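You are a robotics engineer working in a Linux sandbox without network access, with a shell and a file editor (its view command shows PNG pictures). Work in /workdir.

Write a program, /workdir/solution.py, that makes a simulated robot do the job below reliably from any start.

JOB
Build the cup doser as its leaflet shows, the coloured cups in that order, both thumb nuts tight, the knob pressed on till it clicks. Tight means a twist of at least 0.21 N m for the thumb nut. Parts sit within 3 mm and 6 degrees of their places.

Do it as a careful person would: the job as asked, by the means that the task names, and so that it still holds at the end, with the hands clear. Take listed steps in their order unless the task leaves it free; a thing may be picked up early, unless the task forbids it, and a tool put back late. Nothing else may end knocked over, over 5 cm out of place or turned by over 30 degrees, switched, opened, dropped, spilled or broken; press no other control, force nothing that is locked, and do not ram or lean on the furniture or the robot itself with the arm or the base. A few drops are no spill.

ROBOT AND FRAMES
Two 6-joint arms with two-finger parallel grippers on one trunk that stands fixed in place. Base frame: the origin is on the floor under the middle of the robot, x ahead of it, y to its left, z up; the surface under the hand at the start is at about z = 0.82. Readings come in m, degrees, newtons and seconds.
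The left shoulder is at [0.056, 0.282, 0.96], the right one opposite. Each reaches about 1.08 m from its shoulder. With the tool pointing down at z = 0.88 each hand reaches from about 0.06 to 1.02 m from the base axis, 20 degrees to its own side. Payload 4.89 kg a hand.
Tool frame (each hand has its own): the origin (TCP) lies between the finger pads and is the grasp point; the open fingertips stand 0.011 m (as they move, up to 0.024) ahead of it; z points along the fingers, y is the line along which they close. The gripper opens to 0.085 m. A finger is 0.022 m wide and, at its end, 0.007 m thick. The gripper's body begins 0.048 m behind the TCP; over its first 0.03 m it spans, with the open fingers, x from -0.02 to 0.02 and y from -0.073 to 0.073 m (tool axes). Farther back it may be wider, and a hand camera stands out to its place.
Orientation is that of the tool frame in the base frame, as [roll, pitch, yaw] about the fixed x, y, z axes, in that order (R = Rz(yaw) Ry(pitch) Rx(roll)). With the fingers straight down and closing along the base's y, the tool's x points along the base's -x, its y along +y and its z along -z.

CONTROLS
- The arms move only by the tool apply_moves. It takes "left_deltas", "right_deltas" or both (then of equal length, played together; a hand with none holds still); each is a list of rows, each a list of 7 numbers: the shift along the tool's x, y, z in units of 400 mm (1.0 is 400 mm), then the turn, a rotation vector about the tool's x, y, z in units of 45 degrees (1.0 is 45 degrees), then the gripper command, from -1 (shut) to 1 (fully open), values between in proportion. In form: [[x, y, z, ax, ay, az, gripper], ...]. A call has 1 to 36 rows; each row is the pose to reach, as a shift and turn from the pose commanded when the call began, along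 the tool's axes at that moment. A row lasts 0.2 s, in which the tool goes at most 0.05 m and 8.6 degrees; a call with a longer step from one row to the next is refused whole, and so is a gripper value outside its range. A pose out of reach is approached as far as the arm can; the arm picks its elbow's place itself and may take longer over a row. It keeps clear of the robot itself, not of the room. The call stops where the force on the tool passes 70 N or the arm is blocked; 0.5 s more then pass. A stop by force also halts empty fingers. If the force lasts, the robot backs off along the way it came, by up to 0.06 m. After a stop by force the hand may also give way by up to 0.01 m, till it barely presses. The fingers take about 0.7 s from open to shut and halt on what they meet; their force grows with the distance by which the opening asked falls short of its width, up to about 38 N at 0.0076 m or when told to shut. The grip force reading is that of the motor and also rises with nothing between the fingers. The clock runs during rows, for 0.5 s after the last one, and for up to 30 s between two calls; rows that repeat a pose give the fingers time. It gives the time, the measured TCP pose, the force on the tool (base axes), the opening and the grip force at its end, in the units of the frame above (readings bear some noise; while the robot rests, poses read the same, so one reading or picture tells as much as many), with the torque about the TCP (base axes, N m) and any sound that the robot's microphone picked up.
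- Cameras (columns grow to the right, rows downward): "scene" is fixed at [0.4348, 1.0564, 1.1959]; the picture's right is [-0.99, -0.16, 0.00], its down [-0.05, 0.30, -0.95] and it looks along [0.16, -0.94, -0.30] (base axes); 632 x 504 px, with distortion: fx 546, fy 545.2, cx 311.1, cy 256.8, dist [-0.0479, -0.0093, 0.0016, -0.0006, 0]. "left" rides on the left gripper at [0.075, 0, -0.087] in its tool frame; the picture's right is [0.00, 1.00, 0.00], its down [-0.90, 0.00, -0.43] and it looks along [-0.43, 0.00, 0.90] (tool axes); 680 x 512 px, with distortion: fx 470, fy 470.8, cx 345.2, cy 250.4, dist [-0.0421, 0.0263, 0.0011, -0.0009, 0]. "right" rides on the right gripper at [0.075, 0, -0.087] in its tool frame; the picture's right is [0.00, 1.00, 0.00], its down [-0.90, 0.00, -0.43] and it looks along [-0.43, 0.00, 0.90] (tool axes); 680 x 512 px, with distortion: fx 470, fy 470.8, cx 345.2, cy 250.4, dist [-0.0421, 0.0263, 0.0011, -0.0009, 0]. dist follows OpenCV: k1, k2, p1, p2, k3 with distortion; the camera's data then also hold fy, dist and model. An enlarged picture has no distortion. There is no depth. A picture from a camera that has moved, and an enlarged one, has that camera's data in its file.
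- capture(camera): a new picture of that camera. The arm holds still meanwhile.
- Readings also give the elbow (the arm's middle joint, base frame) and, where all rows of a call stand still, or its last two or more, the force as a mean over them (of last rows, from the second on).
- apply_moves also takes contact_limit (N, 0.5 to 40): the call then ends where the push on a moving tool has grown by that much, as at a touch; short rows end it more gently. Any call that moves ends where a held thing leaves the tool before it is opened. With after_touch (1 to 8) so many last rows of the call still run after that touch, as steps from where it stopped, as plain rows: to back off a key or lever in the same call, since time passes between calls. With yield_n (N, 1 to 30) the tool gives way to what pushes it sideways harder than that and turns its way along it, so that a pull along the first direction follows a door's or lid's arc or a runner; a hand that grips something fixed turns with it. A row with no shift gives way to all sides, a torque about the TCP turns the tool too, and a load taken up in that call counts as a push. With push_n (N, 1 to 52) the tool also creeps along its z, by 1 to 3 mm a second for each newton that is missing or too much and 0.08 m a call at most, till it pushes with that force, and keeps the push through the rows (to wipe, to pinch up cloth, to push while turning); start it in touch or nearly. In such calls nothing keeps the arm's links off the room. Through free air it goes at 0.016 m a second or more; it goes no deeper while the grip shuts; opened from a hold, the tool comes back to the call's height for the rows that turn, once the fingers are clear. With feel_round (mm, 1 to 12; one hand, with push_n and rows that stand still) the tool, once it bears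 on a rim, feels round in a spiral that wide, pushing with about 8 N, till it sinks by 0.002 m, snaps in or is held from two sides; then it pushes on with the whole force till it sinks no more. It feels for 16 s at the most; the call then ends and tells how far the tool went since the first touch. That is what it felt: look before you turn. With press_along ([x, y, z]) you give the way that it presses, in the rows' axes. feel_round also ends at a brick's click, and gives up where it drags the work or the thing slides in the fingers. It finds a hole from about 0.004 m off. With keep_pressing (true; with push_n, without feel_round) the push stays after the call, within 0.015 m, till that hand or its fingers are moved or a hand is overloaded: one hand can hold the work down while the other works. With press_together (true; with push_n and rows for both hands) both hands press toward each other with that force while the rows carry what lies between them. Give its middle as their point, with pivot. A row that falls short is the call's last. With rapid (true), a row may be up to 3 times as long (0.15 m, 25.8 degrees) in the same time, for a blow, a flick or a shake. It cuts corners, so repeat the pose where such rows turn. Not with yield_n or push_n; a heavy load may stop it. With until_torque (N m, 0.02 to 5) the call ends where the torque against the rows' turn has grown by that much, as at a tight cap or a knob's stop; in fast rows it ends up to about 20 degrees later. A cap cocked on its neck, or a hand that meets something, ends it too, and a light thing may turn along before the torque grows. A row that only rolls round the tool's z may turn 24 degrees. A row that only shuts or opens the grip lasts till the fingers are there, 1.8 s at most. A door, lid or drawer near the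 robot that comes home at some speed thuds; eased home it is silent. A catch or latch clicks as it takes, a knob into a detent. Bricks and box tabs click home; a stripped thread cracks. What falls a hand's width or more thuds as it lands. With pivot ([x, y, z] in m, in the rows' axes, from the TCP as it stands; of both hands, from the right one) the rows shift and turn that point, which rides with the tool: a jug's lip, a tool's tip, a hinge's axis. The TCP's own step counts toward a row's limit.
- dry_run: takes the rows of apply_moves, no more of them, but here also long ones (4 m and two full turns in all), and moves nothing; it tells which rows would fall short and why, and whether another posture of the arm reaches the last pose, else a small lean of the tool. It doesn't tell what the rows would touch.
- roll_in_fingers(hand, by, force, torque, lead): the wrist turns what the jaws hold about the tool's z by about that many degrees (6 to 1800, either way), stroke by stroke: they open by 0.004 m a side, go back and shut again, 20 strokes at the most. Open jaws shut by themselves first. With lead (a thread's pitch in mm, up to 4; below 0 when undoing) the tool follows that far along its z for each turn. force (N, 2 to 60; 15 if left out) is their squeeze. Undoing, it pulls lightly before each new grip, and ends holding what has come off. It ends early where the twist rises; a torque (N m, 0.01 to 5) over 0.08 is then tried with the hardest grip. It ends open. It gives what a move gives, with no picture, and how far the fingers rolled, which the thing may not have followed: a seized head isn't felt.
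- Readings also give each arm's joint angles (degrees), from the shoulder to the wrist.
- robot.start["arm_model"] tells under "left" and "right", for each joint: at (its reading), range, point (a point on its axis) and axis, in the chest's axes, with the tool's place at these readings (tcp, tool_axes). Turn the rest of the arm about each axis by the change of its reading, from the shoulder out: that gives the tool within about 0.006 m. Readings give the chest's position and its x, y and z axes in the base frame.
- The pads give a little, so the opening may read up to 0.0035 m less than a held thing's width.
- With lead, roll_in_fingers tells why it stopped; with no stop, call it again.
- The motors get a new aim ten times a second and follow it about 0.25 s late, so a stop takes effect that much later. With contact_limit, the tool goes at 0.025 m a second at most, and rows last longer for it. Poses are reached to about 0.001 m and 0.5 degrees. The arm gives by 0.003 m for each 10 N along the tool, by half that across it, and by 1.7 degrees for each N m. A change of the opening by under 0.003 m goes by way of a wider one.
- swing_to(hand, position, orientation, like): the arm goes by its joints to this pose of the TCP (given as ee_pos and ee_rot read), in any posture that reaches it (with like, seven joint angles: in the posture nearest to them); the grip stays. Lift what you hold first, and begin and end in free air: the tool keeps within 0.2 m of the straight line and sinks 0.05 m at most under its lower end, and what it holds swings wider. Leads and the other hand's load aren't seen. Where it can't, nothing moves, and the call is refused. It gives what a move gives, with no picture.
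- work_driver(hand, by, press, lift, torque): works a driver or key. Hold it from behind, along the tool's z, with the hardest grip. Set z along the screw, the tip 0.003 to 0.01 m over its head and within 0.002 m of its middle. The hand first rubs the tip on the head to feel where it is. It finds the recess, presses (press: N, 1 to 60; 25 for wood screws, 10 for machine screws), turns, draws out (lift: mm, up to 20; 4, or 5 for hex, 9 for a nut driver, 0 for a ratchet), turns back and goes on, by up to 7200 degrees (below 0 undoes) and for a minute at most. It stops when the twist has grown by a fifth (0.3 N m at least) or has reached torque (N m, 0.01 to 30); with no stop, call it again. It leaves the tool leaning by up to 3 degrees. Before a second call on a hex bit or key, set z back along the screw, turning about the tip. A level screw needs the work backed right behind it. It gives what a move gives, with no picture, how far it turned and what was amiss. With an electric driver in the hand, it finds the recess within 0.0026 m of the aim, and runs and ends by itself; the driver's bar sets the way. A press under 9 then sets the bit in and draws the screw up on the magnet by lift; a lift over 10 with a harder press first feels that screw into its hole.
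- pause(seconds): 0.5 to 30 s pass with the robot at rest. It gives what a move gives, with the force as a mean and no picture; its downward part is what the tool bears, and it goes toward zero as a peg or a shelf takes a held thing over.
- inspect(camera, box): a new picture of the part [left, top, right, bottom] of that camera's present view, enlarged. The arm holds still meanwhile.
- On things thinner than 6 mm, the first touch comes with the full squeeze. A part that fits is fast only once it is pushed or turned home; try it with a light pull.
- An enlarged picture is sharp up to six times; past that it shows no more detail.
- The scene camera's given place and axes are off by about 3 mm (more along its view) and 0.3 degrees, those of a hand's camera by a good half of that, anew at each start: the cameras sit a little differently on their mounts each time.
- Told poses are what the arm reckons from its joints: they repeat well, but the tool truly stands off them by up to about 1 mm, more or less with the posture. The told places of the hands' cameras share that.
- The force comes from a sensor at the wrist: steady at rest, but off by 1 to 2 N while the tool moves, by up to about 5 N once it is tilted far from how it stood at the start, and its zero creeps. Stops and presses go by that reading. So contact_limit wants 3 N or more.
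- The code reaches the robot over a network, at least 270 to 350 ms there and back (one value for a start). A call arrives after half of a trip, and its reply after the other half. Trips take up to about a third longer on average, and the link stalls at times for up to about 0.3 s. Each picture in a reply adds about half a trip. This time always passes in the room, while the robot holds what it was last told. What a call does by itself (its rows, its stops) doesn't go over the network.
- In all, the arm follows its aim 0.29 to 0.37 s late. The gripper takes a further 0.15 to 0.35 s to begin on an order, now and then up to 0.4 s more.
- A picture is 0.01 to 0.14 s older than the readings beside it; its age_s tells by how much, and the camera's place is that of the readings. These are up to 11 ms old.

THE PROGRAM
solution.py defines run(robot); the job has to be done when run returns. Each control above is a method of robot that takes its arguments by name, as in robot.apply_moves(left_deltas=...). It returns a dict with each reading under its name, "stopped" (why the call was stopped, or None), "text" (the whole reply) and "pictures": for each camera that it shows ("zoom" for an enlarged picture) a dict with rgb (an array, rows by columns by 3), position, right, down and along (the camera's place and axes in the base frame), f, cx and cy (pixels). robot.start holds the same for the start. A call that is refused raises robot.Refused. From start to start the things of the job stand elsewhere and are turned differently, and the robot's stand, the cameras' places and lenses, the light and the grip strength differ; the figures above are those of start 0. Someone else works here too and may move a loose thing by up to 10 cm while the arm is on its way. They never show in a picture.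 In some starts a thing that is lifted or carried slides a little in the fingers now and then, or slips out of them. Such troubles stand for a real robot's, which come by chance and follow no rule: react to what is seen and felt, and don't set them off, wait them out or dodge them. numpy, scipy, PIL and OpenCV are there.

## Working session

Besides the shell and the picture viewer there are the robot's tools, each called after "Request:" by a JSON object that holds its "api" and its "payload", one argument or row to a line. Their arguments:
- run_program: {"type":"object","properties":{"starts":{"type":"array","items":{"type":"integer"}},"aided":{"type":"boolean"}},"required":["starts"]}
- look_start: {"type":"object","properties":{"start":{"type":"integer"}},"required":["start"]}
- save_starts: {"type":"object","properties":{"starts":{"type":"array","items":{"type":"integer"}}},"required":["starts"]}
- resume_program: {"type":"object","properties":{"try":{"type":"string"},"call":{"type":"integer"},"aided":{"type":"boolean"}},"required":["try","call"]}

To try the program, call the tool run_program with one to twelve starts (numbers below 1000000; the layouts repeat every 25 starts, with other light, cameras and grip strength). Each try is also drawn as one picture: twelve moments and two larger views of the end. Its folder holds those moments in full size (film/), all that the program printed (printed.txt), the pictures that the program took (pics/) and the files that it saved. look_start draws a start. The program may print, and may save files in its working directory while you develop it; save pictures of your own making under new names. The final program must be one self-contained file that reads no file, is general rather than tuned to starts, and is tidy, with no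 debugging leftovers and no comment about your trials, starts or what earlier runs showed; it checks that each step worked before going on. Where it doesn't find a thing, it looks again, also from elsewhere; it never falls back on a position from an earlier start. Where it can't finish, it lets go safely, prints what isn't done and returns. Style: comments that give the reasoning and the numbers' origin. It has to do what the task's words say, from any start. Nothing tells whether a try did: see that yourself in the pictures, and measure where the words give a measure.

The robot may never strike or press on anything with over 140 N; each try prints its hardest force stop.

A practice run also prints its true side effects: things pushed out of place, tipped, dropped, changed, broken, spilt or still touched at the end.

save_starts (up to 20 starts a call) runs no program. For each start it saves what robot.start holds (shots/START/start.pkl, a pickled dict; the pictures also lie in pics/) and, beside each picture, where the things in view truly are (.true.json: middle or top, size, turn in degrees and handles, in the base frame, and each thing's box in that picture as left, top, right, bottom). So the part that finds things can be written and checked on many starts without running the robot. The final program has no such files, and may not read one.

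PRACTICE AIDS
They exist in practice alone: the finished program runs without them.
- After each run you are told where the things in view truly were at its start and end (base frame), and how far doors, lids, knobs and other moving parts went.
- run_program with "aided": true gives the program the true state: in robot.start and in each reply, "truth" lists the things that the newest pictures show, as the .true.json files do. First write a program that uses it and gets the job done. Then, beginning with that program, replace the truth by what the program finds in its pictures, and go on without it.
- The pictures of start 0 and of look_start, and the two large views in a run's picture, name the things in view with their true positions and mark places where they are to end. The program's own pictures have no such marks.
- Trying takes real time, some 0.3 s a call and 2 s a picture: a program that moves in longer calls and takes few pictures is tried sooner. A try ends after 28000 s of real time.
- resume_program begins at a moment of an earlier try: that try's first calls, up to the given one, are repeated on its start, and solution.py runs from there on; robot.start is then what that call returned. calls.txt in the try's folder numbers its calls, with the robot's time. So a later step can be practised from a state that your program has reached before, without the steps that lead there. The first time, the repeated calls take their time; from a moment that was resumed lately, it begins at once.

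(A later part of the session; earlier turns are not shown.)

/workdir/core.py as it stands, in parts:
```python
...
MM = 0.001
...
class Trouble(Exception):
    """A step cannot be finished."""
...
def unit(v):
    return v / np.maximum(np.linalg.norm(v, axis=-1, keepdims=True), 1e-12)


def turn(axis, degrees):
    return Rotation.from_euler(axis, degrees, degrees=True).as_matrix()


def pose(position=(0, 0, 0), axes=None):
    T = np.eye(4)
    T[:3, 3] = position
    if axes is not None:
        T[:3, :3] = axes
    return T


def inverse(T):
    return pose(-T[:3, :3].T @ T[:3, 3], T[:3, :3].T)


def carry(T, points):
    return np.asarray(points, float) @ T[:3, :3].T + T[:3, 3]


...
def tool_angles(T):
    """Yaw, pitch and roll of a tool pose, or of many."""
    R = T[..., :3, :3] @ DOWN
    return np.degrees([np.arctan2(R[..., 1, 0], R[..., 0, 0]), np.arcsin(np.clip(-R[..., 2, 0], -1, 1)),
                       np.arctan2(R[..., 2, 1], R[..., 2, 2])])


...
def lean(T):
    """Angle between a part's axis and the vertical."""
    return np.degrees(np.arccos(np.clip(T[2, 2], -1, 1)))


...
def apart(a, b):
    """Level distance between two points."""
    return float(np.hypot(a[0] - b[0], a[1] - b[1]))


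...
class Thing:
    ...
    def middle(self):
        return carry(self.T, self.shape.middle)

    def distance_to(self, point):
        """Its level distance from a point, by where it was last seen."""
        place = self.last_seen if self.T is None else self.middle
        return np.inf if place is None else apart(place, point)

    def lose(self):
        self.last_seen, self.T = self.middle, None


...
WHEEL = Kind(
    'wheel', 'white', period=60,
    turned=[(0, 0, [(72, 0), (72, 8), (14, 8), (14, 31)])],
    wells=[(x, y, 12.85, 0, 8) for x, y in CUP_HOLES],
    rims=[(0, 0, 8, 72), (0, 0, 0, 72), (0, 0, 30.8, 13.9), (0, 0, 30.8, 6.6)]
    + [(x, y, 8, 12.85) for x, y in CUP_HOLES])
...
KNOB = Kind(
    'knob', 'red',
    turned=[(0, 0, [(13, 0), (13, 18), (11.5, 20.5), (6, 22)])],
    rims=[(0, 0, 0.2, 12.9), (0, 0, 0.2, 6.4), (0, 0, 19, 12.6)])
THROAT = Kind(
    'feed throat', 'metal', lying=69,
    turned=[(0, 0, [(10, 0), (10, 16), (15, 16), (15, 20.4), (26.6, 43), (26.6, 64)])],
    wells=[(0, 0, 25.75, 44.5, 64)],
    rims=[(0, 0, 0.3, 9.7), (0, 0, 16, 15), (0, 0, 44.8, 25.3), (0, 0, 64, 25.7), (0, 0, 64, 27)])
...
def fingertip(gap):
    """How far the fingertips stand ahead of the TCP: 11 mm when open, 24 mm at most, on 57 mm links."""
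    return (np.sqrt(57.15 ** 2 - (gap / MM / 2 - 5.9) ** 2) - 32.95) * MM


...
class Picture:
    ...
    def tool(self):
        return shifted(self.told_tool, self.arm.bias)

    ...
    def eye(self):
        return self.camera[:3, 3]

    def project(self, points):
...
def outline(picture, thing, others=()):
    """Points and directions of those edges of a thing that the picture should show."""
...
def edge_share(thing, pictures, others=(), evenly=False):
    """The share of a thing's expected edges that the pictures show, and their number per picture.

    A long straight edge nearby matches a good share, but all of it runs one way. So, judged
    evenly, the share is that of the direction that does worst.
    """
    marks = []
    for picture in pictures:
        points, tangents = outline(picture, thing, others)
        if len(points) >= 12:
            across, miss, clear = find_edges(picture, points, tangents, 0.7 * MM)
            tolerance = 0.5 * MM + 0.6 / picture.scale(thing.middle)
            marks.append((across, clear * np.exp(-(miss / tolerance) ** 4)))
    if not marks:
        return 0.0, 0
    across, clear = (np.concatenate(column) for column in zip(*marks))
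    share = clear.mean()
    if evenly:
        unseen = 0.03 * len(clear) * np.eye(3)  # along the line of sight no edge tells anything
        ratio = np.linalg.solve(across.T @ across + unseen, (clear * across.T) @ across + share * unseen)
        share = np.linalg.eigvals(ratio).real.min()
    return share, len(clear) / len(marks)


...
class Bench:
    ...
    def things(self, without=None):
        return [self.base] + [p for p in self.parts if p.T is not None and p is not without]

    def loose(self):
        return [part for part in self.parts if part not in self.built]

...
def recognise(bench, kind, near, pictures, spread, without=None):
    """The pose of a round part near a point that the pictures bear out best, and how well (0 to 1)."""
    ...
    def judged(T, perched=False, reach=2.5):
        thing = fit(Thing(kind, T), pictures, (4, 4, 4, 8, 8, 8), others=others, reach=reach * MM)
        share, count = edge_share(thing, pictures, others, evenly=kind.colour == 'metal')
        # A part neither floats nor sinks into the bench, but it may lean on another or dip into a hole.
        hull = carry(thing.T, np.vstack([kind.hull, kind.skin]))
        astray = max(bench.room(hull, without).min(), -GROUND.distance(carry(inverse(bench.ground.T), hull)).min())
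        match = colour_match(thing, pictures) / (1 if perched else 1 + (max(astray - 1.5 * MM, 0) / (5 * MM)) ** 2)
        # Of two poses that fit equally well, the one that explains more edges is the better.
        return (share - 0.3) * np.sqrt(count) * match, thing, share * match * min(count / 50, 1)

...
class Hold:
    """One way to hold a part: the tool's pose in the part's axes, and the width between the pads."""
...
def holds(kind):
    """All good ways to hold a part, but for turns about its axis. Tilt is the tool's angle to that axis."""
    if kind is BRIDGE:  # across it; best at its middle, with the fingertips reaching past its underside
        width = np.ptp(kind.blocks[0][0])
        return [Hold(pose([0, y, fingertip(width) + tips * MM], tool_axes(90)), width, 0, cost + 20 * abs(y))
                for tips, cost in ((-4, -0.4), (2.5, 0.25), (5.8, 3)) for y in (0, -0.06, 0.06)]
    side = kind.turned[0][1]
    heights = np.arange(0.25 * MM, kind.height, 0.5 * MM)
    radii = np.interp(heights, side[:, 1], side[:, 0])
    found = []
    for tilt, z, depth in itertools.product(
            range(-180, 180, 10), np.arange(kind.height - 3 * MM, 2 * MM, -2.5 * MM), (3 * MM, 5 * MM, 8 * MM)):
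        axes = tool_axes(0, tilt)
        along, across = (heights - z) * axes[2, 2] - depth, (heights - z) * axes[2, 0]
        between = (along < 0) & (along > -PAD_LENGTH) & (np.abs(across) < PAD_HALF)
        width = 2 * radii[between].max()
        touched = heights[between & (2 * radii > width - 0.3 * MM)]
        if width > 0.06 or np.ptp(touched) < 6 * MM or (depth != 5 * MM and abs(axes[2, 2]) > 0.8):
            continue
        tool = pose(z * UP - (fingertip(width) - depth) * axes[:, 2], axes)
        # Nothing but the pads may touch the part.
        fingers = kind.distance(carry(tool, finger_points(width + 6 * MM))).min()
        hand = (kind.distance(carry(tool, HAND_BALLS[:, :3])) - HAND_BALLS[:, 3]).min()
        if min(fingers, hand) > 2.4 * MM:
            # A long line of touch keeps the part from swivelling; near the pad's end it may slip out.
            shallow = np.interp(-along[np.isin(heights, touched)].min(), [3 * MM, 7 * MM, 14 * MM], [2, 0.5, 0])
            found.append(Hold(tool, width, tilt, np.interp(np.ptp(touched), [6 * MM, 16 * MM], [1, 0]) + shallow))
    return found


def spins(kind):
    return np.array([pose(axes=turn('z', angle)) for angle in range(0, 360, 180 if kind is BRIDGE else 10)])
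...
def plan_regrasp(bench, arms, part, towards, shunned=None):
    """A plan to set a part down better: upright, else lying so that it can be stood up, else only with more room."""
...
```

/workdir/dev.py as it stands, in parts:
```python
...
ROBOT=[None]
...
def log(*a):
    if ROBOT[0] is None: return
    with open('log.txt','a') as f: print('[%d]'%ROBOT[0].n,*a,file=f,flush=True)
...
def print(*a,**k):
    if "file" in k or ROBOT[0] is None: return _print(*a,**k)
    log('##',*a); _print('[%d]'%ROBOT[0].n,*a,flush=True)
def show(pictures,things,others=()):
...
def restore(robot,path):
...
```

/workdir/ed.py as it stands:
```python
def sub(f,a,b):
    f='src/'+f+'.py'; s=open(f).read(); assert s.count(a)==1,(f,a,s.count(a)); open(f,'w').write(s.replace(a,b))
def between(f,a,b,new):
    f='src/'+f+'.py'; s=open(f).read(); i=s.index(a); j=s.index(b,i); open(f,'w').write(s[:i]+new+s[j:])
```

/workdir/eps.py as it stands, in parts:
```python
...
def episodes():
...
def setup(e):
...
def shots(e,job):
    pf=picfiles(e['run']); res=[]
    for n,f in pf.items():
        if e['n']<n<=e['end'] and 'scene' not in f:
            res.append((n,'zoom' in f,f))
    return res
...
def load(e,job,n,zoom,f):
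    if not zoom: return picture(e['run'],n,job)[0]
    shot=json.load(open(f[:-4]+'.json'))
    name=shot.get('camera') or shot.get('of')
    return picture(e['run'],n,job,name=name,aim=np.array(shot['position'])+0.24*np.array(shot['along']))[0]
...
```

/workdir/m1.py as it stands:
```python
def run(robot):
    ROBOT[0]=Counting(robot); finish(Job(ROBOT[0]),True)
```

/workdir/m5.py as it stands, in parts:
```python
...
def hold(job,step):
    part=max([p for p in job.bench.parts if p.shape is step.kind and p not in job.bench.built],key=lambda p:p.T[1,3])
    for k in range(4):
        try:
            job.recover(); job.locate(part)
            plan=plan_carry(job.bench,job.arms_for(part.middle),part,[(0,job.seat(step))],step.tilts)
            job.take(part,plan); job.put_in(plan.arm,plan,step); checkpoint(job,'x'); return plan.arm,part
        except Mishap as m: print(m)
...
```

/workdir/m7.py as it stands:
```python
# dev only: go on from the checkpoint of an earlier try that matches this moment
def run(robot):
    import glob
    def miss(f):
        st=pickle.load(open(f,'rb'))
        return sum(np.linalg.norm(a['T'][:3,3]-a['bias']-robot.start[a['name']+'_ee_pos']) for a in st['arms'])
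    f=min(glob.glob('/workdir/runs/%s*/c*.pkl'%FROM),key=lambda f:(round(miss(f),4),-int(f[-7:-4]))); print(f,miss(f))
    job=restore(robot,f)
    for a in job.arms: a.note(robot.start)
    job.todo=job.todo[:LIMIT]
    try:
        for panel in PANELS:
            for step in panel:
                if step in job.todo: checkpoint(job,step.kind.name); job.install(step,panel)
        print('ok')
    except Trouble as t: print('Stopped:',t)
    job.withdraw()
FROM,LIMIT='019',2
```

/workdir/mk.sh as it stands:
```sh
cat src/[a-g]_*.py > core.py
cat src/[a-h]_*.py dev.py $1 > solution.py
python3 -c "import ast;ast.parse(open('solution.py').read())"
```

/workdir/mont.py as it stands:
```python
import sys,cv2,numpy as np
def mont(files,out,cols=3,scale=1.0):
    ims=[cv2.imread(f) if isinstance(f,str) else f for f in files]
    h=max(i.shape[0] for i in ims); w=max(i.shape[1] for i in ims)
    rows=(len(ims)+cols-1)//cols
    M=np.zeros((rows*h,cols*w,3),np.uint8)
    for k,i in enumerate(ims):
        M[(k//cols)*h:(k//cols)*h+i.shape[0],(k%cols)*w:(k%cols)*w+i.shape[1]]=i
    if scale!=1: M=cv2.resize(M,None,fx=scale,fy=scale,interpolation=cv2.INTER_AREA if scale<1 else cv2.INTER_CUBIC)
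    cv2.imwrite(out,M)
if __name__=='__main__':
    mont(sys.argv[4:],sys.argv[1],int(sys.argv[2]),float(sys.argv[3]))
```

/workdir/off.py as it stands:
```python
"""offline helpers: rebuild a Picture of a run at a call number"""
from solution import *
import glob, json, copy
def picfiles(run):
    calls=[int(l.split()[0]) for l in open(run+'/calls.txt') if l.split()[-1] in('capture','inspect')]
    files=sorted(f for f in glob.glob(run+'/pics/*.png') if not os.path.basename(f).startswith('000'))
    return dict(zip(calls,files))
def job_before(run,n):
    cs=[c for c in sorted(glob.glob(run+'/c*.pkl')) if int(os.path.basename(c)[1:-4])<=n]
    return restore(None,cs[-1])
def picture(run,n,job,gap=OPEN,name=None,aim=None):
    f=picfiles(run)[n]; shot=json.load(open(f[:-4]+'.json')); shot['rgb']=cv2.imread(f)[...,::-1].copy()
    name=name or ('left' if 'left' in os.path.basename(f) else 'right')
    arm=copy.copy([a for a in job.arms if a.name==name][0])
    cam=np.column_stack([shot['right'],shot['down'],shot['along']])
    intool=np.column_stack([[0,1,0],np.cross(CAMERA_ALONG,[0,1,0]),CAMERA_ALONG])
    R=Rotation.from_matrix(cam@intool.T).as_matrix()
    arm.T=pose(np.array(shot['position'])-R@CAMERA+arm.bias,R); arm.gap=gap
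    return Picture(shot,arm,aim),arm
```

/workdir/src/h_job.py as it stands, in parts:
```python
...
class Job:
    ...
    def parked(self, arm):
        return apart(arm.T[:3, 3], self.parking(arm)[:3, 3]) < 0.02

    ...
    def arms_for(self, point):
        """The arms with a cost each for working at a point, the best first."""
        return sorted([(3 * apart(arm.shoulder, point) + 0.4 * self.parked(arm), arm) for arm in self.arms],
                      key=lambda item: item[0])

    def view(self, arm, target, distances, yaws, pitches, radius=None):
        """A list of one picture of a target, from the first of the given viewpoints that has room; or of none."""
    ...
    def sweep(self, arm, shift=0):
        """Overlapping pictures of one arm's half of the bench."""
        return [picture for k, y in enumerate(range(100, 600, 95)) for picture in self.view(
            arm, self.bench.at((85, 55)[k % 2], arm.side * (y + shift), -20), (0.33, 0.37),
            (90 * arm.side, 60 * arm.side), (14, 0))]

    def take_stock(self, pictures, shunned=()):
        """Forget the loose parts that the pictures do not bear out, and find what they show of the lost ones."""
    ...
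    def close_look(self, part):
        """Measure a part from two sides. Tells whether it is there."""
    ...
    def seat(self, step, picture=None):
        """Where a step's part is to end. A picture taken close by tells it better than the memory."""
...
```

```bash
cd /workdir && cat > t15.py <<'E'
"""regression of survey and close looks against the logged results"""
from off import *
import sys,time,re,solution
def meet(fs):
    S=[json.load(open(f[:-4]+'.json')) for f in fs]; A=np.zeros((3,3)); b=np.zeros(3)
    for s in S: d=unit(np.array(s['along'])); P=np.eye(3)-np.outer(d,d); A+=P; b+=P@s['position']
    return np.linalg.solve(A,b)
for run in sorted(glob.glob('runs/018*')+glob.glob('runs/027*')+glob.glob('runs/017*'))[int(sys.argv[1])::int(sys.argv[2])]:
    cs=sorted(glob.glob(run+'/c*.pkl')); c0=cs[0]; job=restore(None,c0); n0=int(c0[-7:-4]); b=job.bench; pf=picfiles(run)
    ref=[(p.shape,p.T) for p in b.parts]; pics=[]
    for n,f in pf.items():
        if n<=n0:
            p,_=picture(run,n,job)
            if abs(abs(tool_angles(p.tool)[0])-90)<1 or abs(abs(tool_angles(p.tool)[0])-60)<1: pics.append(p)
    for p in b.parts: p.T=None
    rec=[]; solution.log=lambda *a: rec.append(a) if a[0]=='stock' and a[3] is not None else None
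    t=time.process_time(); job.take_stock(pics); bad=[]; low=[]; false=[]
    for p in b.parts:
        d=min([np.linalg.norm(p.middle-carry(T,k.middle)) for k,T in ref if k is p.shape and T is not None] or [9]) if p.T is not None else -1
        if d<0 or d>3*MM: bad.append((p.shape.name,round(float(d),3)))
        else: low.append((max(float(a[2]) for a in rec if a[1]==p.shape.name and np.linalg.norm(a[3]-p.middle)<.004),p.shape.name))
    false=max((float(a[2]),a[1]) for a in rec if all(np.linalg.norm(a[3]-p.middle)>.018 for p in b.parts if p.T is not None))
    dt=time.process_time()-t; L=open(run+'/log.txt').read().splitlines(); worst=[]
    for i,l in enumerate(L):
        m=re.match(r'\[(\d+)\] close (.*) score (\S+) lean (\d+) \[(.*)\]',l)
        if m and m[2] not in('wheel','bridge') and float(m[3])>.5 and '=====' in L[i-1]:
            n=int(m[1]); job=job_before(run,n); b=job.bench; ns=[k for k in pf if k<=n][-2:]; near=meet([pf[k] for k in ns]); old=np.array(m[5].split(),float)
            part=min((p for p in b.loose() if p.shape.name==m[2]),key=lambda p:p.distance_to(old))
            if part.T is None: continue
            name=min(job.arms,key=lambda a:3*apart(a.shoulder,near)+.4*job.parked(a)).name
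            th,sc=recognise(b,part.shape,part.middle,[picture(run,k,job,name=name,aim=part.middle)[0] for k in ns],12*MM,part)
            dl=abs(lean(th.T)-float(m[4])); dl=min(dl,abs(180-lean(th.T)-float(m[4]))) if part.shape.two_ended else dl
            if np.linalg.norm(th.middle-old)>.6*MM or dl>2.5 or sc<.6: worst.append((n,m[2],round(float(sc),2),m[3],round(float(np.linalg.norm(th.middle-old)/MM),1),round(dl)))
    print(run[5:],'%.0fs'%dt,bad,'low',min(low),'false',false,'close',worst,flush=True)
E
(OMP_NUM_THREADS=1 python3 t15.py 0 2 > /tmp/t15_0.txt 2>&1 & OMP_NUM_THREADS=1 python3 t15.py 1 2 > /tmp/t15_1.txt 2>&1; wait); cat /tmp/t15_?.txt
```

```text
Still running in the background as job /tmp/bash_jobs.1000/78feae87dcbe (pid 17842).
```

```bash
cd /workdir && PYTHONPATH=. python3 - <<'E'
from ed import *
sub('g_plan','''            found.append(Hold(tool, width, tilt, np.interp(np.ptp(touched), [6 * MM, 16 * MM], [1, 0]) + shallow))
''','''            found.append(Hold(tool, width, tilt, np.interp(np.ptp(touched), [6 * MM, 16 * MM], [1, 0]) + shallow))
    if kind not in (WHEEL, THROAT):  # lying along a wall, it leaves room only at its ends
        place = [fingertip(kind.height) - 5 * MM, 0, kind.height / 2]
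        found += [Hold(pose(place, turn('x', tilt) @ turn('y', -90)), kind.height, tilt, 4) for tilt in (-90, 90)]
''')
E
cat src/[a-h]_*.py dev.py m1.py > /tmp/sol2.py; cd /tmp && python3 - <<'E'
import sys; sys.path.insert(0,'/tmp')
from sol2 import *
print(holds(KNOB)[-1].tool.round(3))
import glob
for run in ('028_start127','028_start142'):
    job=restore(None,sorted(glob.glob('/workdir/runs/%s/c*.pkl'%run))[-1]); b=job.bench; step=job.todo[0]
    part=min((p for p in b.loose() if p.shape is step.kind),key=lambda p:p.distance_to(job.seat(step)[:3,3]))
    print(run,sorted(glob.glob('/workdir/runs/%s/c*.pkl'%run))[-1],(carry(inverse(b.base.T),part.middle)/MM).round(),part.T[:3,2].round(2))
    plan=plan_regrasp(b,job.arms_for(part.middle),part,job.seat(step)[:3,3])
    print(plan and (plan.cost,plan.hold.tilt,plan.hold.width,tool_angles(plan.take).round(),tool_angles(plan.put).round(),plan.opening))
E
cat /tmp/t15_?.txt
```

```text
[[ 0.     0.    -1.     0.019]
 [-1.     0.    -0.     0.   ]
 [ 0.     1.     0.     0.011]
 [ 0.     0.     0.     1.   ]]
028_start127 /workdir/runs/028_start127/c168.pkl [ 89. -63.   2.] [-0.02 -0.94  0.34]
(np.float64(12.551518208070256), -90, np.float64(0.04), array([ -1.,   0., -20.]), array([-90.,   0.,  -7.]), np.float64(0.058))
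028_start142 /workdir/runs/028_start142/c490.pkl [ 91. -20.  -2.] [ 0.44  0.9  -0.  ]
None
017_start26 63s [] low (0.54, 'thumb nut') false (0.2, 'knob') close [(83, 'red cup', 0.61, '0.90', 2.9, 1), (125, 'yellow cup', 0.55, '0.91', 2.4, 1), (443, 'feed throat', 0.39, '0.81', 2.5, 1)]
017_start34 75s [] low (0.52, 'thumb nut') false (0.19, 'thumb nut') close []
017_start43 70s [] low (0.71, 'spacer') false (0.12, 'knob') close []
017_start54 88s [] low (0.65, 'thumb nut') false (0.19, 'thumb nut') close []
018_start50 65s [] low (0.63, 'red cup') false (0.22, 'knob') close [(86, 'red cup', 0.66, '0.85', 2.4, 1), (143, 'green cup', 0.54, '0.87', 2.9, 1), (360, 'thumb nut', 0.44, '0.86', 3.7, 4), (437, 'feed throat', 0.46, '0.89', 2.5, 1)]
018_start56 88s [] low (0.49, 'spacer') false (0.11, 'spacer') close [(128, 'yellow cup', 0.73, '0.90', 3.3, 1)]
018_start61 77s [] low (0.65, 'green cup') false (0.23, 'spacer') close []
017_start28 71s [('feed throat', 0.009)] low (0.5, 'thumb nut') false (0.17, 'thumb nut') close [(290, 'thumb nut', 0.63, '0.81', 2.3, 1), (340, 'thumb nut', 0.71, '0.80', 2.5, 2)]
017_start40 69s [] low (0.47, 'thumb nut') false (0.19, 'knob') close [(307, 'thumb nut', 0.39, '0.79', 4.8, 0)]
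017_start48 77s [] low (0.68, 'spacer') false (0.2, 'thumb nut') close [(129, 'yellow cup', 0.55, '0.88', 2.3, 0)]
017_start58 66s [] low (0.66, 'spacer') false (0.23, 'feed throat') close [(89, 'red cup', 0.77, '0.89', 1.6, 0)]
018_start52 79s [] low (0.57, 'feed throat') false (0.2, 'thumb nut') close [(110, 'green cup', 0.48, '0.85', 4.9, 1), (130, 'yellow cup', 0.51, '0.89', 3.8, 0), (275, 'thumb nut', 0.2, '0.77', 6.4, 87)]
018_start57 67s [] low (0.71, 'red cup') false (0.21, 'thumb nut') close [(129, 'yellow cup', 0.74, '0.87', 3.9, 0), (291, 'thumb nut', 0.63, '0.84', 3.8, 0), (342, 'thumb nut', 0.72, '0.87', 3.9, 0)]
018_start62 75s [] low (0.59, 'feed throat') false (0.21, 'thumb nut') close [(277, 'thumb nut', 0.45, '0.80', 3.6, 2)]
```

```bash
cd /workdir && PYTHONPATH=. python3 - <<'E'
from ed import *
between('g_plan','''        place = [fingertip(kind.height) - 5''','''    return found''','''        for tilt, depth, aside in itertools.product((-90, 90), (5, -4), (0, -7, 7)):
            place = np.array([fingertip(kind.height) / MM - depth, aside, kind.height / MM / 2]) * MM
            cost = 5 - depth / 5 + abs(aside) / 7
            found.append(Hold(pose(place, turn('x', tilt) @ turn('y', -90)), kind.height, tilt, cost))
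''')
E
cat src/[a-h]_*.py dev.py m1.py > /tmp/sol2.py; cat > /tmp/t16.py <<'E'
import sys; sys.path.insert(0,'/tmp')
from sol2 import *
import glob
for run in ('028_start127','028_start142'):
    job=restore(None,sorted(glob.glob('/workdir/runs/%s/c*.pkl'%run))[-1]); b=job.bench; step=job.todo[0]
    part=min((p for p in b.loose() if p.shape is step.kind),key=lambda p:p.distance_to(job.seat(step)[:3,3]))
    print(run,sorted(glob.glob('/workdir/runs/%s/c*.pkl'%run))[-1],(carry(inverse(b.base.T),part.middle)/MM).round(),part.T[:3,2].round(2))
    plan=plan_regrasp(b,job.arms_for(part.middle),part,job.seat(step)[:3,3])
    print(plan and (plan.cost,plan.hold.tilt,plan.hold.tool[:3,3],tool_angles(plan.take).round(),tool_angles(plan.put).round(),plan.opening))
E
cd /tmp; python3 t16.py; grep 027 /tmp/t15_?.txt
```

```text
028_start127 /workdir/runs/028_start127/c168.pkl [ 89. -63.   2.] [-0.02 -0.94  0.34]
(np.float64(12.551518208070256), -90, array([0.01743332, 0.        , 0.02      ]), array([ -1.,   0., -20.]), array([-90.,   0.,  -7.]), np.float64(0.058))
028_start142 /workdir/runs/028_start142/c490.pkl [ 91. -20.  -2.] [ 0.44  0.9  -0.  ]
(np.float64(11.479256634837292), 90, array([0.02797199, 0.        , 0.011     ]), array([-26.,  20.,  -0.]), array([90.,  0.,  0.]), np.float64(0.04))
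```

```bash
cd /workdir; grep -h 027 /tmp/t15_?.txt; cat /tmp/t15_?.txt | cut -c1-90 | grep -v 027 | tail -n 22 | grep -v "\[\] low (0.[5-9]"
```

```text
027_start101 64s [('thumb nut', 0.003)] low (0.57, 'bridge') false (0.23, 'spacer') close [(104, 'green cup', 0.58, '0.58', 0.0, 0)]
027_start104 81s [] low (0.56, 'collar') false (0.21, 'knob') close [(387, 'thumb nut', 0.64, '0.68', 1.2, 5)]
027_start109 79s [] low (0.46, 'thumb nut') false (0.15, 'knob') close [(320, 'thumb nut', 0.53, '0.56', 0.0, 0)]
027_start115 67s [] low (0.4, 'thumb nut') false (0.23, 'knob') close []
027_start103 71s [] low (0.53, 'thumb nut') false (0.2, 'thumb nut') close []
027_start108 66s [] low (0.48, 'thumb nut') false (0.18, 'knob') close []
027_start110 79s [] low (0.6, 'thumb nut') false (0.25, 'knob') close []
027_start118 70s [] low (0.59, 'spacer') false (0.11, 'thumb nut') close []
018_start56 88s [] low (0.49, 'spacer') false (0.11, 'spacer') close [(128, 'yellow cup', 
018_start63 85s [] low (0.49, 'thumb nut') false (0.27, 'feed throat') close [(290, 'thumb
017_start28 71s [('feed throat', 0.009)] low (0.5, 'thumb nut') false (0.17, 'thumb nut') 
017_start40 69s [] low (0.47, 'thumb nut') false (0.19, 'knob') close [(307, 'thumb nut', 
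```

```bash
cd /workdir; grep -n -A6 "^\[387\] close" runs/027_start104/log.txt | cut -c1-160; cat > t17.py <<'E'
from off import *
import sys
run,n=sys.argv[1],int(sys.argv[2]); job=job_before(run,n); b=job.bench; pf=picfiles(run); ns=[k for k in pf if k<=n][-2:]; kind=job.todo[0].kind
part=min((p for p in b.loose() if p.shape is kind),key=lambda p:p.distance_to(job.seat(job.todo[0])[:3,3]))
pics=[picture(run,k,job,name=job.arms_for(part.middle)[0][1].name,aim=part.middle)[0] for k in ns]
th,sc=recognise(b,kind,part.middle,pics,12*MM,part); print(sc,th.middle.round(4),lean(th.T),(carry(inverse(b.base.T),th.middle)/MM).round(1))
class R: n=1
ROBOT[0]=R; os.chdir('/tmp'); show(pics,[th],b.things(part))
E
python3 t17.py runs/027_start104 387; python3 mont.py /tmp/a.jpg 2 0.8 runs/027_start104/o387a.jpg runs/027_start104/o387b.jpg /tmp/o001a.jpg /tmp/o001b.jpg
```

```text
220:[387] close thumb nut score 0.68 lean 6 [ 0.8423 -0.4237  0.8312]
221-[387] plan right tilt -20 cost 7.3 [ -5. -26.   0.] [  0. -20.  -0.]
222-[389] hover share 0.61 [ 0.  -0.2  0. ]
223-[392] grip gap 29.2 of 29.4 miss [-0.4 -0.1  0.5] [ 0.2 -0.9  1.5] 43.8
224-[395] in hand share 0.69 [ 0.  -1.   0.2] [0.  1.7 0.9]
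225-[395] base [-0.32 -0.24 -0.31] 0.46 89
226-[399] lowered touch [-0.4 -0.1  7.9] [ 0.6 -0.9  1.6] 
0.635080945386945 [ 0.8412 -0.4236  0.8307] 1.400336730687133 [ 168.8 -415.3  -17.8]
```

View /tmp/a.jpg

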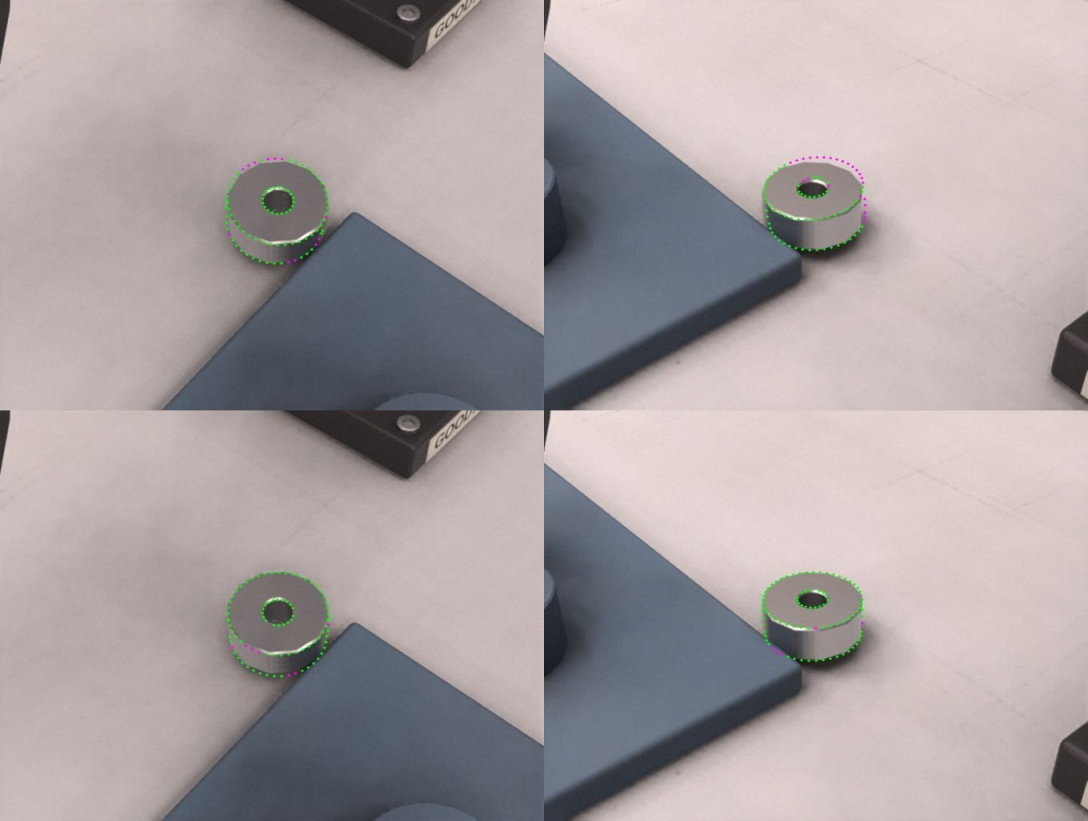

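```bash
cd /workdir && PYTHONPATH=. python3 - <<'E'
from ed import *
between('h_job','''        shunned = []
        for attempt in range(6):''','''        raise Trouble('the %s is not to be found''','''        misled = []
        for attempt in range(6):
            if part.T is not None:
                if self.close_look(part):
                    return
                if attempt:
                    misled, part.T = [*misled[-1:], part.middle], None
                else:
                    part.lose()
            if attempt < 2 and part.last_seen is not None:
                arm = self.arms_for(part.last_seen)[0][1]
                target, aside = np.array([*part.last_seen[:2], self.bench.at(0, 0)[2]]), 30 * attempt
                self.take_stock([picture for yaw in (70 + aside, aside, aside - 70) for picture in self.view(
                    arm, target, (0.36, 0.32), (yaw, 0.6 * yaw), (10, 0, -12))], misled)
            if part.T is None:
                self.take_stock([picture for arm in self.arms for picture in self.sweep(arm, -30 * (attempt % 3))],
                                misled)
''')
E
python3 - <<'E'
s=open('/workdir/m7.py').read()
s=s.replace("FROM,LIMIT='019',2","FROM,LIMIT='028',1")
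s=s.replace("    job.todo=job.todo[:LIMIT]\n","""    job.todo=job.todo[:LIMIT]
    drops=re.findall(r'DROP (.*?) \\d+ \\[(.*)\\]',open(os.path.dirname(f)+'/log.txt').read())
    if drops and drops[-1][0] in('feed throat','thumb nut'):
        at=job.bench.at(*map(float,drops[-1][1].split())); p=min((p for p in job.bench.loose() if p.shape.name==drops[-1][0]),key=lambda p:p.distance_to(at) if p.last_seen is not None else 9); p.T,p.last_seen=None,at
""")
open('/workdir/m7.py','w').write(s)
E
cat /tmp/t15_?.txt | grep 027 | tail -n 12 | grep "12[1-4]"; sh mk.sh m7.py; for s in 127 142 131 139 130 140 141; do ls runs/028_start$s/c*.pkl | tail -1; done
```

```text
027_start122 79s [] low (0.59, 'thumb nut') false (0.16, 'spacer') close []
runs/028_start127/c168.pkl
runs/028_start142/c490.pkl
runs/028_start131/c659.pkl
runs/028_start139/c519.pkl
runs/028_start130/c705.pkl
runs/028_start140/c617.pkl
runs/028_start141/c318.pkl
```

Request:
{"api": "resume_program", "payload": {
  "try": "028_start127",
  "call": 168,
  "aided": true
}}

```text
start 127: the program ran to its end; ended at 612 s after 55 calls; force stops 0; side effects: none; picture: runs/029_start127/film.png
truly, at the start (base frame, m): brass collar middle [0.633, 0.53, 0.835], turned 27.0 degrees; cup wheel middle [0.669, 0.352, 0.845], turned 9.0 degrees; green dose cup middle [0.772, -0.292, 0.85], turned 16.0 degrees; yellow dose cup middle [0.802, 0.073, 0.84], turned 6.0 degrees; red dose cup middle [0.583, -0.149, 0.85], turned -167.0 degrees; green dose cup middle [0.814, 0.001, 0.84], turned -168.0 degrees; yellow dose cup middle [0.798, -0.065, 0.84], turned 6.0 degrees; red dose cup middle [0.596, -0.33, 0.85], turned 46.0 degrees; blue bridge middle [0.746, 0.09, 0.846], turned -90.0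 degrees; feed throat middle [0.746, -0.366, 0.852], turned -89.0 degrees; black spacer middle [0.679, 0.5, 0.855], turned -70.0 degrees; black spacer middle [0.585, 0.499, 0.855], turned -103.0 degrees; thumb nut middle [0.589, -0.09, 0.838], turned -163.0 degrees; thumb nut middle [0.68, -0.237, 0.838], turned 58.0 degrees; spindle knob middle [0.807, 0.313, 0.831], turned -34.0 degrees; doser base middle [0.62, 0.09, 0.875], turned -90.0 degrees
truly, at the end (base frame, m): cup wheel middle [0.62, 0.09, 0.879], turned 29.0 degrees; red dose cup middle [0.662, 0.113, 0.866], turned -168.0 degrees; green dose cup middle [0.621, 0.138, 0.866], turned 98.0 degrees; blue bridge middle [0.746, 0.09, 0.846], turned -90.0 degrees; feed throat middle [0.746, -0.366, 0.852], turned -89.0 degrees; black spacer middle [0.679, 0.5, 0.855], turned -70.0 degrees; thumb nut middle [0.589, -0.09, 0.838], turned -163.0 degrees; thumb nut middle [0.68, -0.237, 0.838], turned 58.0 degrees; spindle knob middle [0.807, 0.313, 0.831], turned -34.0 degrees
/workdir/runs/028_start127/c168.pkl 0.00019999999999997797
[221] ok
```

```bash
cd /workdir && grep -v "stock" runs/029_start127/log.txt | cut -c1-170 | head -40; grep -h "start12[1-4]" /tmp/t15_?.txt
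```

```text
[168] ===== green cup t=0 cpu=1
[172] close green cup score 0.84 lean 70 [0.7084 0.0265 0.8494]
[172] shift green cup left tilt -90 cost 12.7 [ -1.   0. -20.] [-90.   0.  -7.] to [0.658 0.292 0.844] lean 83
[175] hover share 0.88 [-0.   0.4  0.2]
[178] grip gap 40.0 of 40.0 miss [0.1 0.5 0.1] [ 0.8  0.8 -0.7] 42.5
[181] in hand share 0.82 [-0.1 -0.3 -0.2] [0. 0. 0.]
[183] down touch [ 0.3 -0.  -0.3] [0.1 0.1 0.1]
[189] close green cup score 0.91 lean 83 [0.638  0.2893 0.8454]
[189] shift green cup left tilt 50 cost 5.0 [  1. -33.   0.] [-20.  50.   0.] to [0.638 0.292 0.831] lean 0
[191] hover share 0.84 [ 0.1  0.4 -0.2]
[194] grip gap 30.7 of 31.0 miss [0.  0.2 1. ] [-0.2 -0.8  1.1] 43.1
[197] in hand share 0.90 [0.6 0.3 1.6] [ 0.  -1.4 -0.6]
[199] down touch [ 0.8  0.2 -0.8] [ 0.6  1.1 -1. ]
[205] close green cup score 0.86 lean 0 [0.6392 0.2919 0.8516]
[205] plan left tilt 0 cost 3.9 [3. 0. 0.] [-40.  -0.   0.]
[207] hover share 0.86 [-0.1 -0.2 -0.1]
[210] grip gap 30.4 of 31.0 miss [-0.5 -0.1  0.1] [-0.1  0.6  0.4] 42.8
[213] in hand share 0.79 [ 0.1 -0.   0.2] [ 0.1  0.8 -0.1]
[213] wheel [ 0.21  0.37 18.62] askew -0.08 share 0.79
[217] lowered None [1.1 0.4 0.3] [-0.6  0.   5. ] 
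[218] wheel [ 0.07  0.94 19.24] askew -1.14 share 0.90
[218] check green cup share 0.83 [ 0.2 -0.4 -0.3] lean 0.6
[221] wheel [ 0.52  0.53 18.83] askew -1.15 share 0.86
[221] check green cup share 0.92 [0.  0.  0.2] lean 0.6
[221] ## ok
027_start121 78s [] low (0.31, 'feed throat') false (0.19, 'feed throat') close [(404, 'feed throat', 0.55, '0.69', 0.0, 0)]
027_start123 79s [] low (0.65, 'spacer') false (0.19, 'knob') close []
027_start122 79s [] low (0.59, 'thumb nut') false (0.16, 'spacer') close []
027_start124 77s [] low (0.54, 'thumb nut') false (0.18, 'thumb nut') close []
```

Request:
{"api": "resume_program", "payload": {
  "try": "028_start142",
  "call": 490,
  "aided": true
}}

```text
start 142: the program ran to its end; ended at 1599 s after 53 calls; force stops 0; side effects: none; picture: runs/030_start142/film.png
truly, at the start (base frame, m): brass collar middle [0.856, 0.309, 0.829], turned -8.0 degrees; cup wheel middle [0.744, 0.388, 0.845], turned 175.0 degrees; green dose cup middle [0.729, -0.243, 0.85], turned -74.0 degrees; yellow dose cup middle [0.824, -0.317, 0.85], turned -176.0 degrees; red dose cup middle [0.721, -0.119, 0.85], turned -100.0 degrees; green dose cup middle [0.634, -0.069, 0.85], turned -175.0 degrees; yellow dose cup middle [0.871, -0.126, 0.834], turned 81.0 degrees; red dose cup middle [0.629, -0.258, 0.85], turned -12.0 degrees; blue bridge middle [0.796, 0.09, 0.846], turned -90.0 degrees; feed throat middle [0.71, -0.335, 0.862], turned 106.0 degrees; black spacer middle [0.599, 0.481, 0.855], turned -174.0 degrees; black spacer middle [0.609, 0.392, 0.855], turned 49.0 degrees; thumb nut middle [0.643, -0.369, 0.828], turned 119.0 degrees; thumb nut middle [0.847, -0.268, 0.828], turned -18.0 degrees; spindle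 knob middle [0.848, 0.161, 0.831], turned 29.0 degrees; doser base middle [0.67, 0.09, 0.875], turned -90.0 degrees
truly, at the end (base frame, m): cup wheel middle [0.67, 0.09, 0.879], turned 150.0 degrees; green dose cup middle [0.67, 0.041, 0.866], turned -111.0 degrees; yellow dose cup middle [0.712, 0.065, 0.866], turned 179.0 degrees; red dose cup middle [0.711, 0.113, 0.866], turned -97.0 degrees; green dose cup middle [0.671, 0.137, 0.866], turned 134.0 degrees; yellow dose cup middle [0.628, 0.114, 0.866], turned -145.0 degrees; red dose cup middle [0.629, 0.066, 0.866], turned -15.0 degrees; blue bridge middle [0.67, 0.09, 0.901], turned -90.0 degrees; feed throat middle [0.71, -0.335, 0.862], turned 106.0 degrees; black spacer middle [0.67, -0.015, 0.871], turned -173.0 degrees; black spacer middle [0.67, 0.194, 0.871], turned 47.0 degrees; thumb nut middle [0.67, -0.015, 0.913], turned 22.0 degrees; thumb nut middle [0.67, 0.195, 0.913], turned -43.0 degrees; spindle knob middle [0.67, 0.09, 0.917], turned 43.0 degrees
truly, parts that move: reset button slides from 0 (shut) to 4 (open) mm: -0 at the start, -0 to -0 on the way, -0 at the end; gauge plunger slides from 0 (shut) to 45 (open) mm: -0 at the start, -0 to -0 on the way, -0 at the end
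/workdir/runs/028_start142/c490.pkl 0.0006570084511518667
[542] ok
```

```bash
cd /workdir && PYTHONPATH=. python3 - <<'E'
from ed import *
sub('f_find',"evenly=kind.colour == 'metal')","evenly=True)")
sub('c_vision','''    evenly, the share is that of the direction that does worst.''','''    evenly, it is at most half as much again as that of the direction that does worst.''')
sub('c_vision','''share = np.linalg.eigvals(ratio).real.min()''','''share = min(share, 1.5 * np.linalg.eigvals(ratio).real.min())''')
E
sh mk.sh m7.py; grep -v "stock" runs/030_start142/log.txt | cut -c1-170 | head -24; sed -i "s#sorted(glob.glob('runs/018\*')+glob.glob('runs/027\*')+glob.glob('runs/017\*'))#(sys.argv[3:] or sorted(glob.glob('runs/027*')))#" t15.py; rm /tmp/te_a_*; (OMP_NUM_THREADS=1 python3 t15.py 0 1 runs/027_start121 runs/027_start103 runs/027_start109 runs/027_start115 & OMP_NUM_THREADS=1 python3 te.py a 0 2 40 56 71 52 83 47 75 9; wait); cat /tmp/te_a_0.txt
```

```text
[490] ===== knob t=0 cpu=2
[494] close knob score 0.78 lean 91 [0.7595 0.0688 0.8451]
[494] shift knob left tilt 90 cost 11.4 [-26.  20.  -1.] [90.  0.  0.] to [0.697 0.275 0.844] lean 90
[496] hover share 0.68 [-0.1 -0.6  0. ]
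[499] grip gap 22.5 of 22.0 miss [-0.5  0.2  0. ] [ 0.5  0.6 -1.1] 28.1
[502] in hand share 0.69 [-0.2  0.5 -0.4] [-0. -0.  2.]
[504] down touch [-0.2  0.4  1.1] [-0.4  0.4  0.1]
[510] close knob score 0.88 lean 89 [0.6846 0.2755 0.8448]
[510] shift knob left tilt 70 cost 9.7 [  4. -19. -11.] [40. 70.  0.] to [0.686 0.275 0.831] lean 0
[512] hover share 0.86 [ 0.2 -0.1 -0.1]
[515] grip gap 26.0 of 26.0 miss [-0.1  0.2 -0.4] [-0.1 -0.2 -0.2] 28.2
[518] in hand share 0.81 [ 0.8 -0.6  2.4] [ 0.   1.1 -0.3]
[520] down touch [-0.6  0.5 -0.3] [ 1.6  1.2 -3.6]
[526] close knob score 0.93 lean 0 [0.6856 0.2752 0.8431]
[526] plan left tilt 0 cost 3.7 [35. -0.  0.] [ 0.  0. -0.]
[528] hover share 0.88 [ 0.1  0.1 -0.1]
[531] grip gap 25.5 of 26.0 miss [ 0.7 -0.1  0.1] [ 0.   0.4 -0.7] 27.9
[534] in hand share 0.78 [-0.2 -1.  -0.5] [ 0.1  0.4 -0. ]
[534] base [-0.15 -0.34 -0.01] 0.68 186
[538] lowered None [0.  0.1 1. ] [-2.2 -0.9  6.7] snap
[539] check knob share 0.78 [ 0.3 -0.3  0.6] lean 0.0
[542] check knob share 0.88 [ 0.2 -0.3 -0.1] lean 0.1
[542] ## ok
027_start121 72s [] low (0.42, 'feed throat') false (0.28, 'feed throat') close []
027_start103 70s [] low (0.55, 'thumb nut') false (0.27, 'thumb nut') close []
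027_start109 79s [] low (0.54, 'thumb nut') false (0.15, 'thumb nut') close [(320, 'thumb nut', 0.56, '0.56', 0.0, 0)]
027_start115 69s [] low (0.46, 'thumb nut') false (0.23, 'thumb nut') close []
9 S spacer true 0.49 false 0.41 err 2.8 lean 89/90 cpu 18
9 C spacer score 0.59 err 0.9 (aim 2) lean 91/90 cpu 2
40 S thumb_nut true 0.00 false 0.61 err 1041.5 lean -/180 cpu 17
40 N thumb_nut score 0.08 err 878.6 (aim 899) lean 59/180 cpu 5
47 S feed_throat true 0.69 false 0.43 err 2.5 lean 98/97 cpu 64
47 N feed_throat score 0.01 err 344.7 (aim 352) lean 90/97 cpu 2
47 N feed_throat score 0.00 err 227.6 (aim 216) lean 1/97 cpu 1
52 S feed_throat true 0.60 false 0.04 err 2.0 lean 30/30 cpu 34
52 C feed_throat score 0.79 err 1.2 (aim 15) lean 30/30 cpu 3
52 N feed_throat score 0.00 err 188.0 (aim 182) lean 1/30 cpu 1
52 N feed_throat score 0.00 err 79.9 (aim 94) lean 90/30 cpu 9
56 S feed_throat true 0.00 false 0.39 err 964.6 lean -/68 cpu 56
56 N feed_throat score 0.02 err 939.5 (aim 939) lean 0/68 cpu 2
56 N feed_throat score 0.00 err 990.7 (aim 910) lean 105/68 cpu 10
56 N feed_throat score 0.02 err 837.8 (aim 841) lean 120/68 cpu 2
71 S thumb_nut true 0.74 false 0.21 err 1.0 lean 1/0 cpu 16
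71 N thumb_nut score 0.18 err 100.7 (aim 90) lean 40/0 cpu 6
75 S feed_throat true 0.67 false 0.06 err 1.2 lean 89/88 cpu 38
75 N feed_throat score 0.05 err 236.4 (aim 218) lean 57/88 cpu 1
75 N feed_throat score 0.01 err 59.9 (aim 60) lean 3/88 cpu 10
75 N feed_throat score 0.03 err 254.8 (aim 266) lean 108/88 cpu 2
83 S feed_throat true 0.64 false 0.28 err 1.8 lean 29/29 cpu 56
83 C feed_throat score 0.79 err 1.1 (aim 14) lean 29/29 cpu 3
83 N feed_throat score 0.09 err 191.1 (aim 185) lean 121/29 cpu 2
83 N feed_throat score 0.02 err 225.2 (aim 207) lean 179/29 cpu 2
```

```bash
cd /workdir && cat > t18.py <<'E'
from eps import *
from mont import mont
import sys,solution
E=episodes(); e=E[int(sys.argv[1])]; job,part,t=setup(e); b=job.bench; s=shots(e,job); kinds=''.join('z' if z else 'c' for _,z,_ in s); i=kinds.find('ccc')
pics=[load(e,job,*x) for x in s[i:i+3]]; B=inverse(b.base.T)
solution.log=lambda *a: print(a[2],(carry(B,a[3])/MM).round(),a[4]) if a[0]=='stock' else None
job.take_stock(pics)
print([edge_share(part,pics,b.things(part),ev) for ev in (False,True)])
ims=[]
for p in pics:
    im=p.rgb[...,::-1].copy(); c=p.project(part.middle).astype(int); P,tg=outline(p,part,b.things(part))
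    im=cv2.resize(cv2.getRectSubPix(im,(121,121),c.astype(float).tolist()),None,fx=4,fy=4,interpolation=cv2.INTER_CUBIC)
    for uv in p.project(P): cv2.circle(im,tuple(((uv-c+60.5)*4).astype(int).tolist()),1,(0,255,0),-1)
    ims.append(im[::-1,::-1])
mont(ims,'/tmp/a.jpg',3,1)
E
python3 t18.py 40
```

```text
0.61 [ 234. -126.  -14.] 48
0.13 [-34.  22.  27.] 138
0.13 [ 166. -134.  -15.] 124
0.05 [115.  80.  -0.] 91
0.05 [129.  91.   1.] 88
0.03 [ 144. -137.   -2.] 119
0.02 [138.  78.  -9.] 104
0.02 [139. -76. -10.] 93
0.02 [131. -15.  -1.] 90
0.01 [131.  -3.  -8.] 3
[(np.float64(0.6661755577994555), 50.0), (np.float64(0.609118650900339), 50.0)]
```

View /tmp/a.jpg

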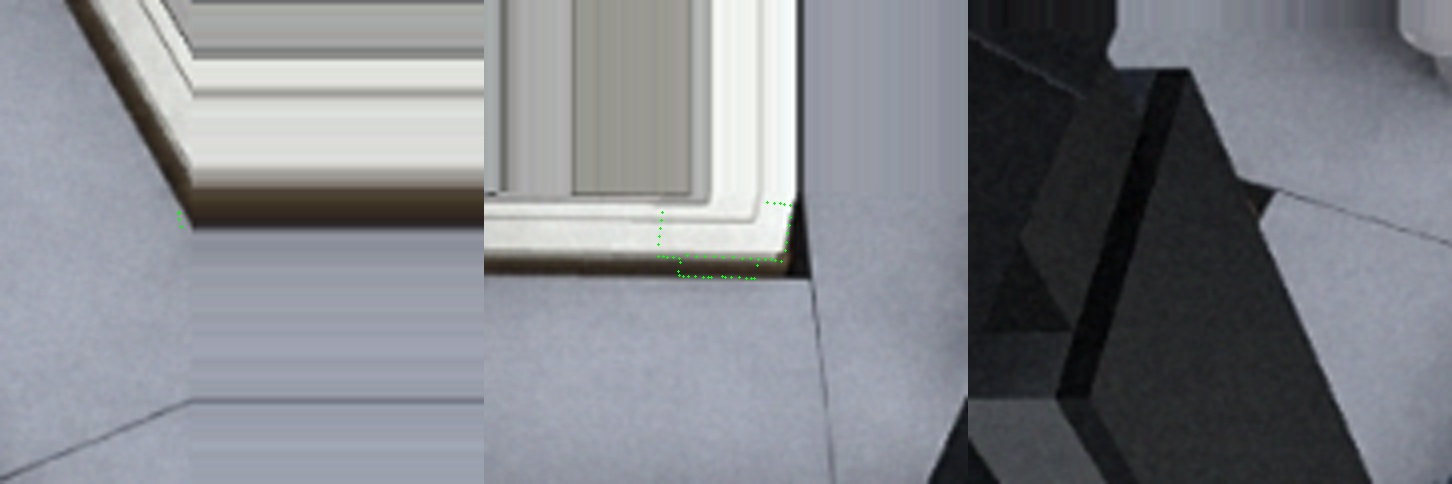

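```bash
cd /workdir && rm -rf src_v6 && cp -r src src_v6 && sh mk.sh m8.py
```

```text
(no output)
```

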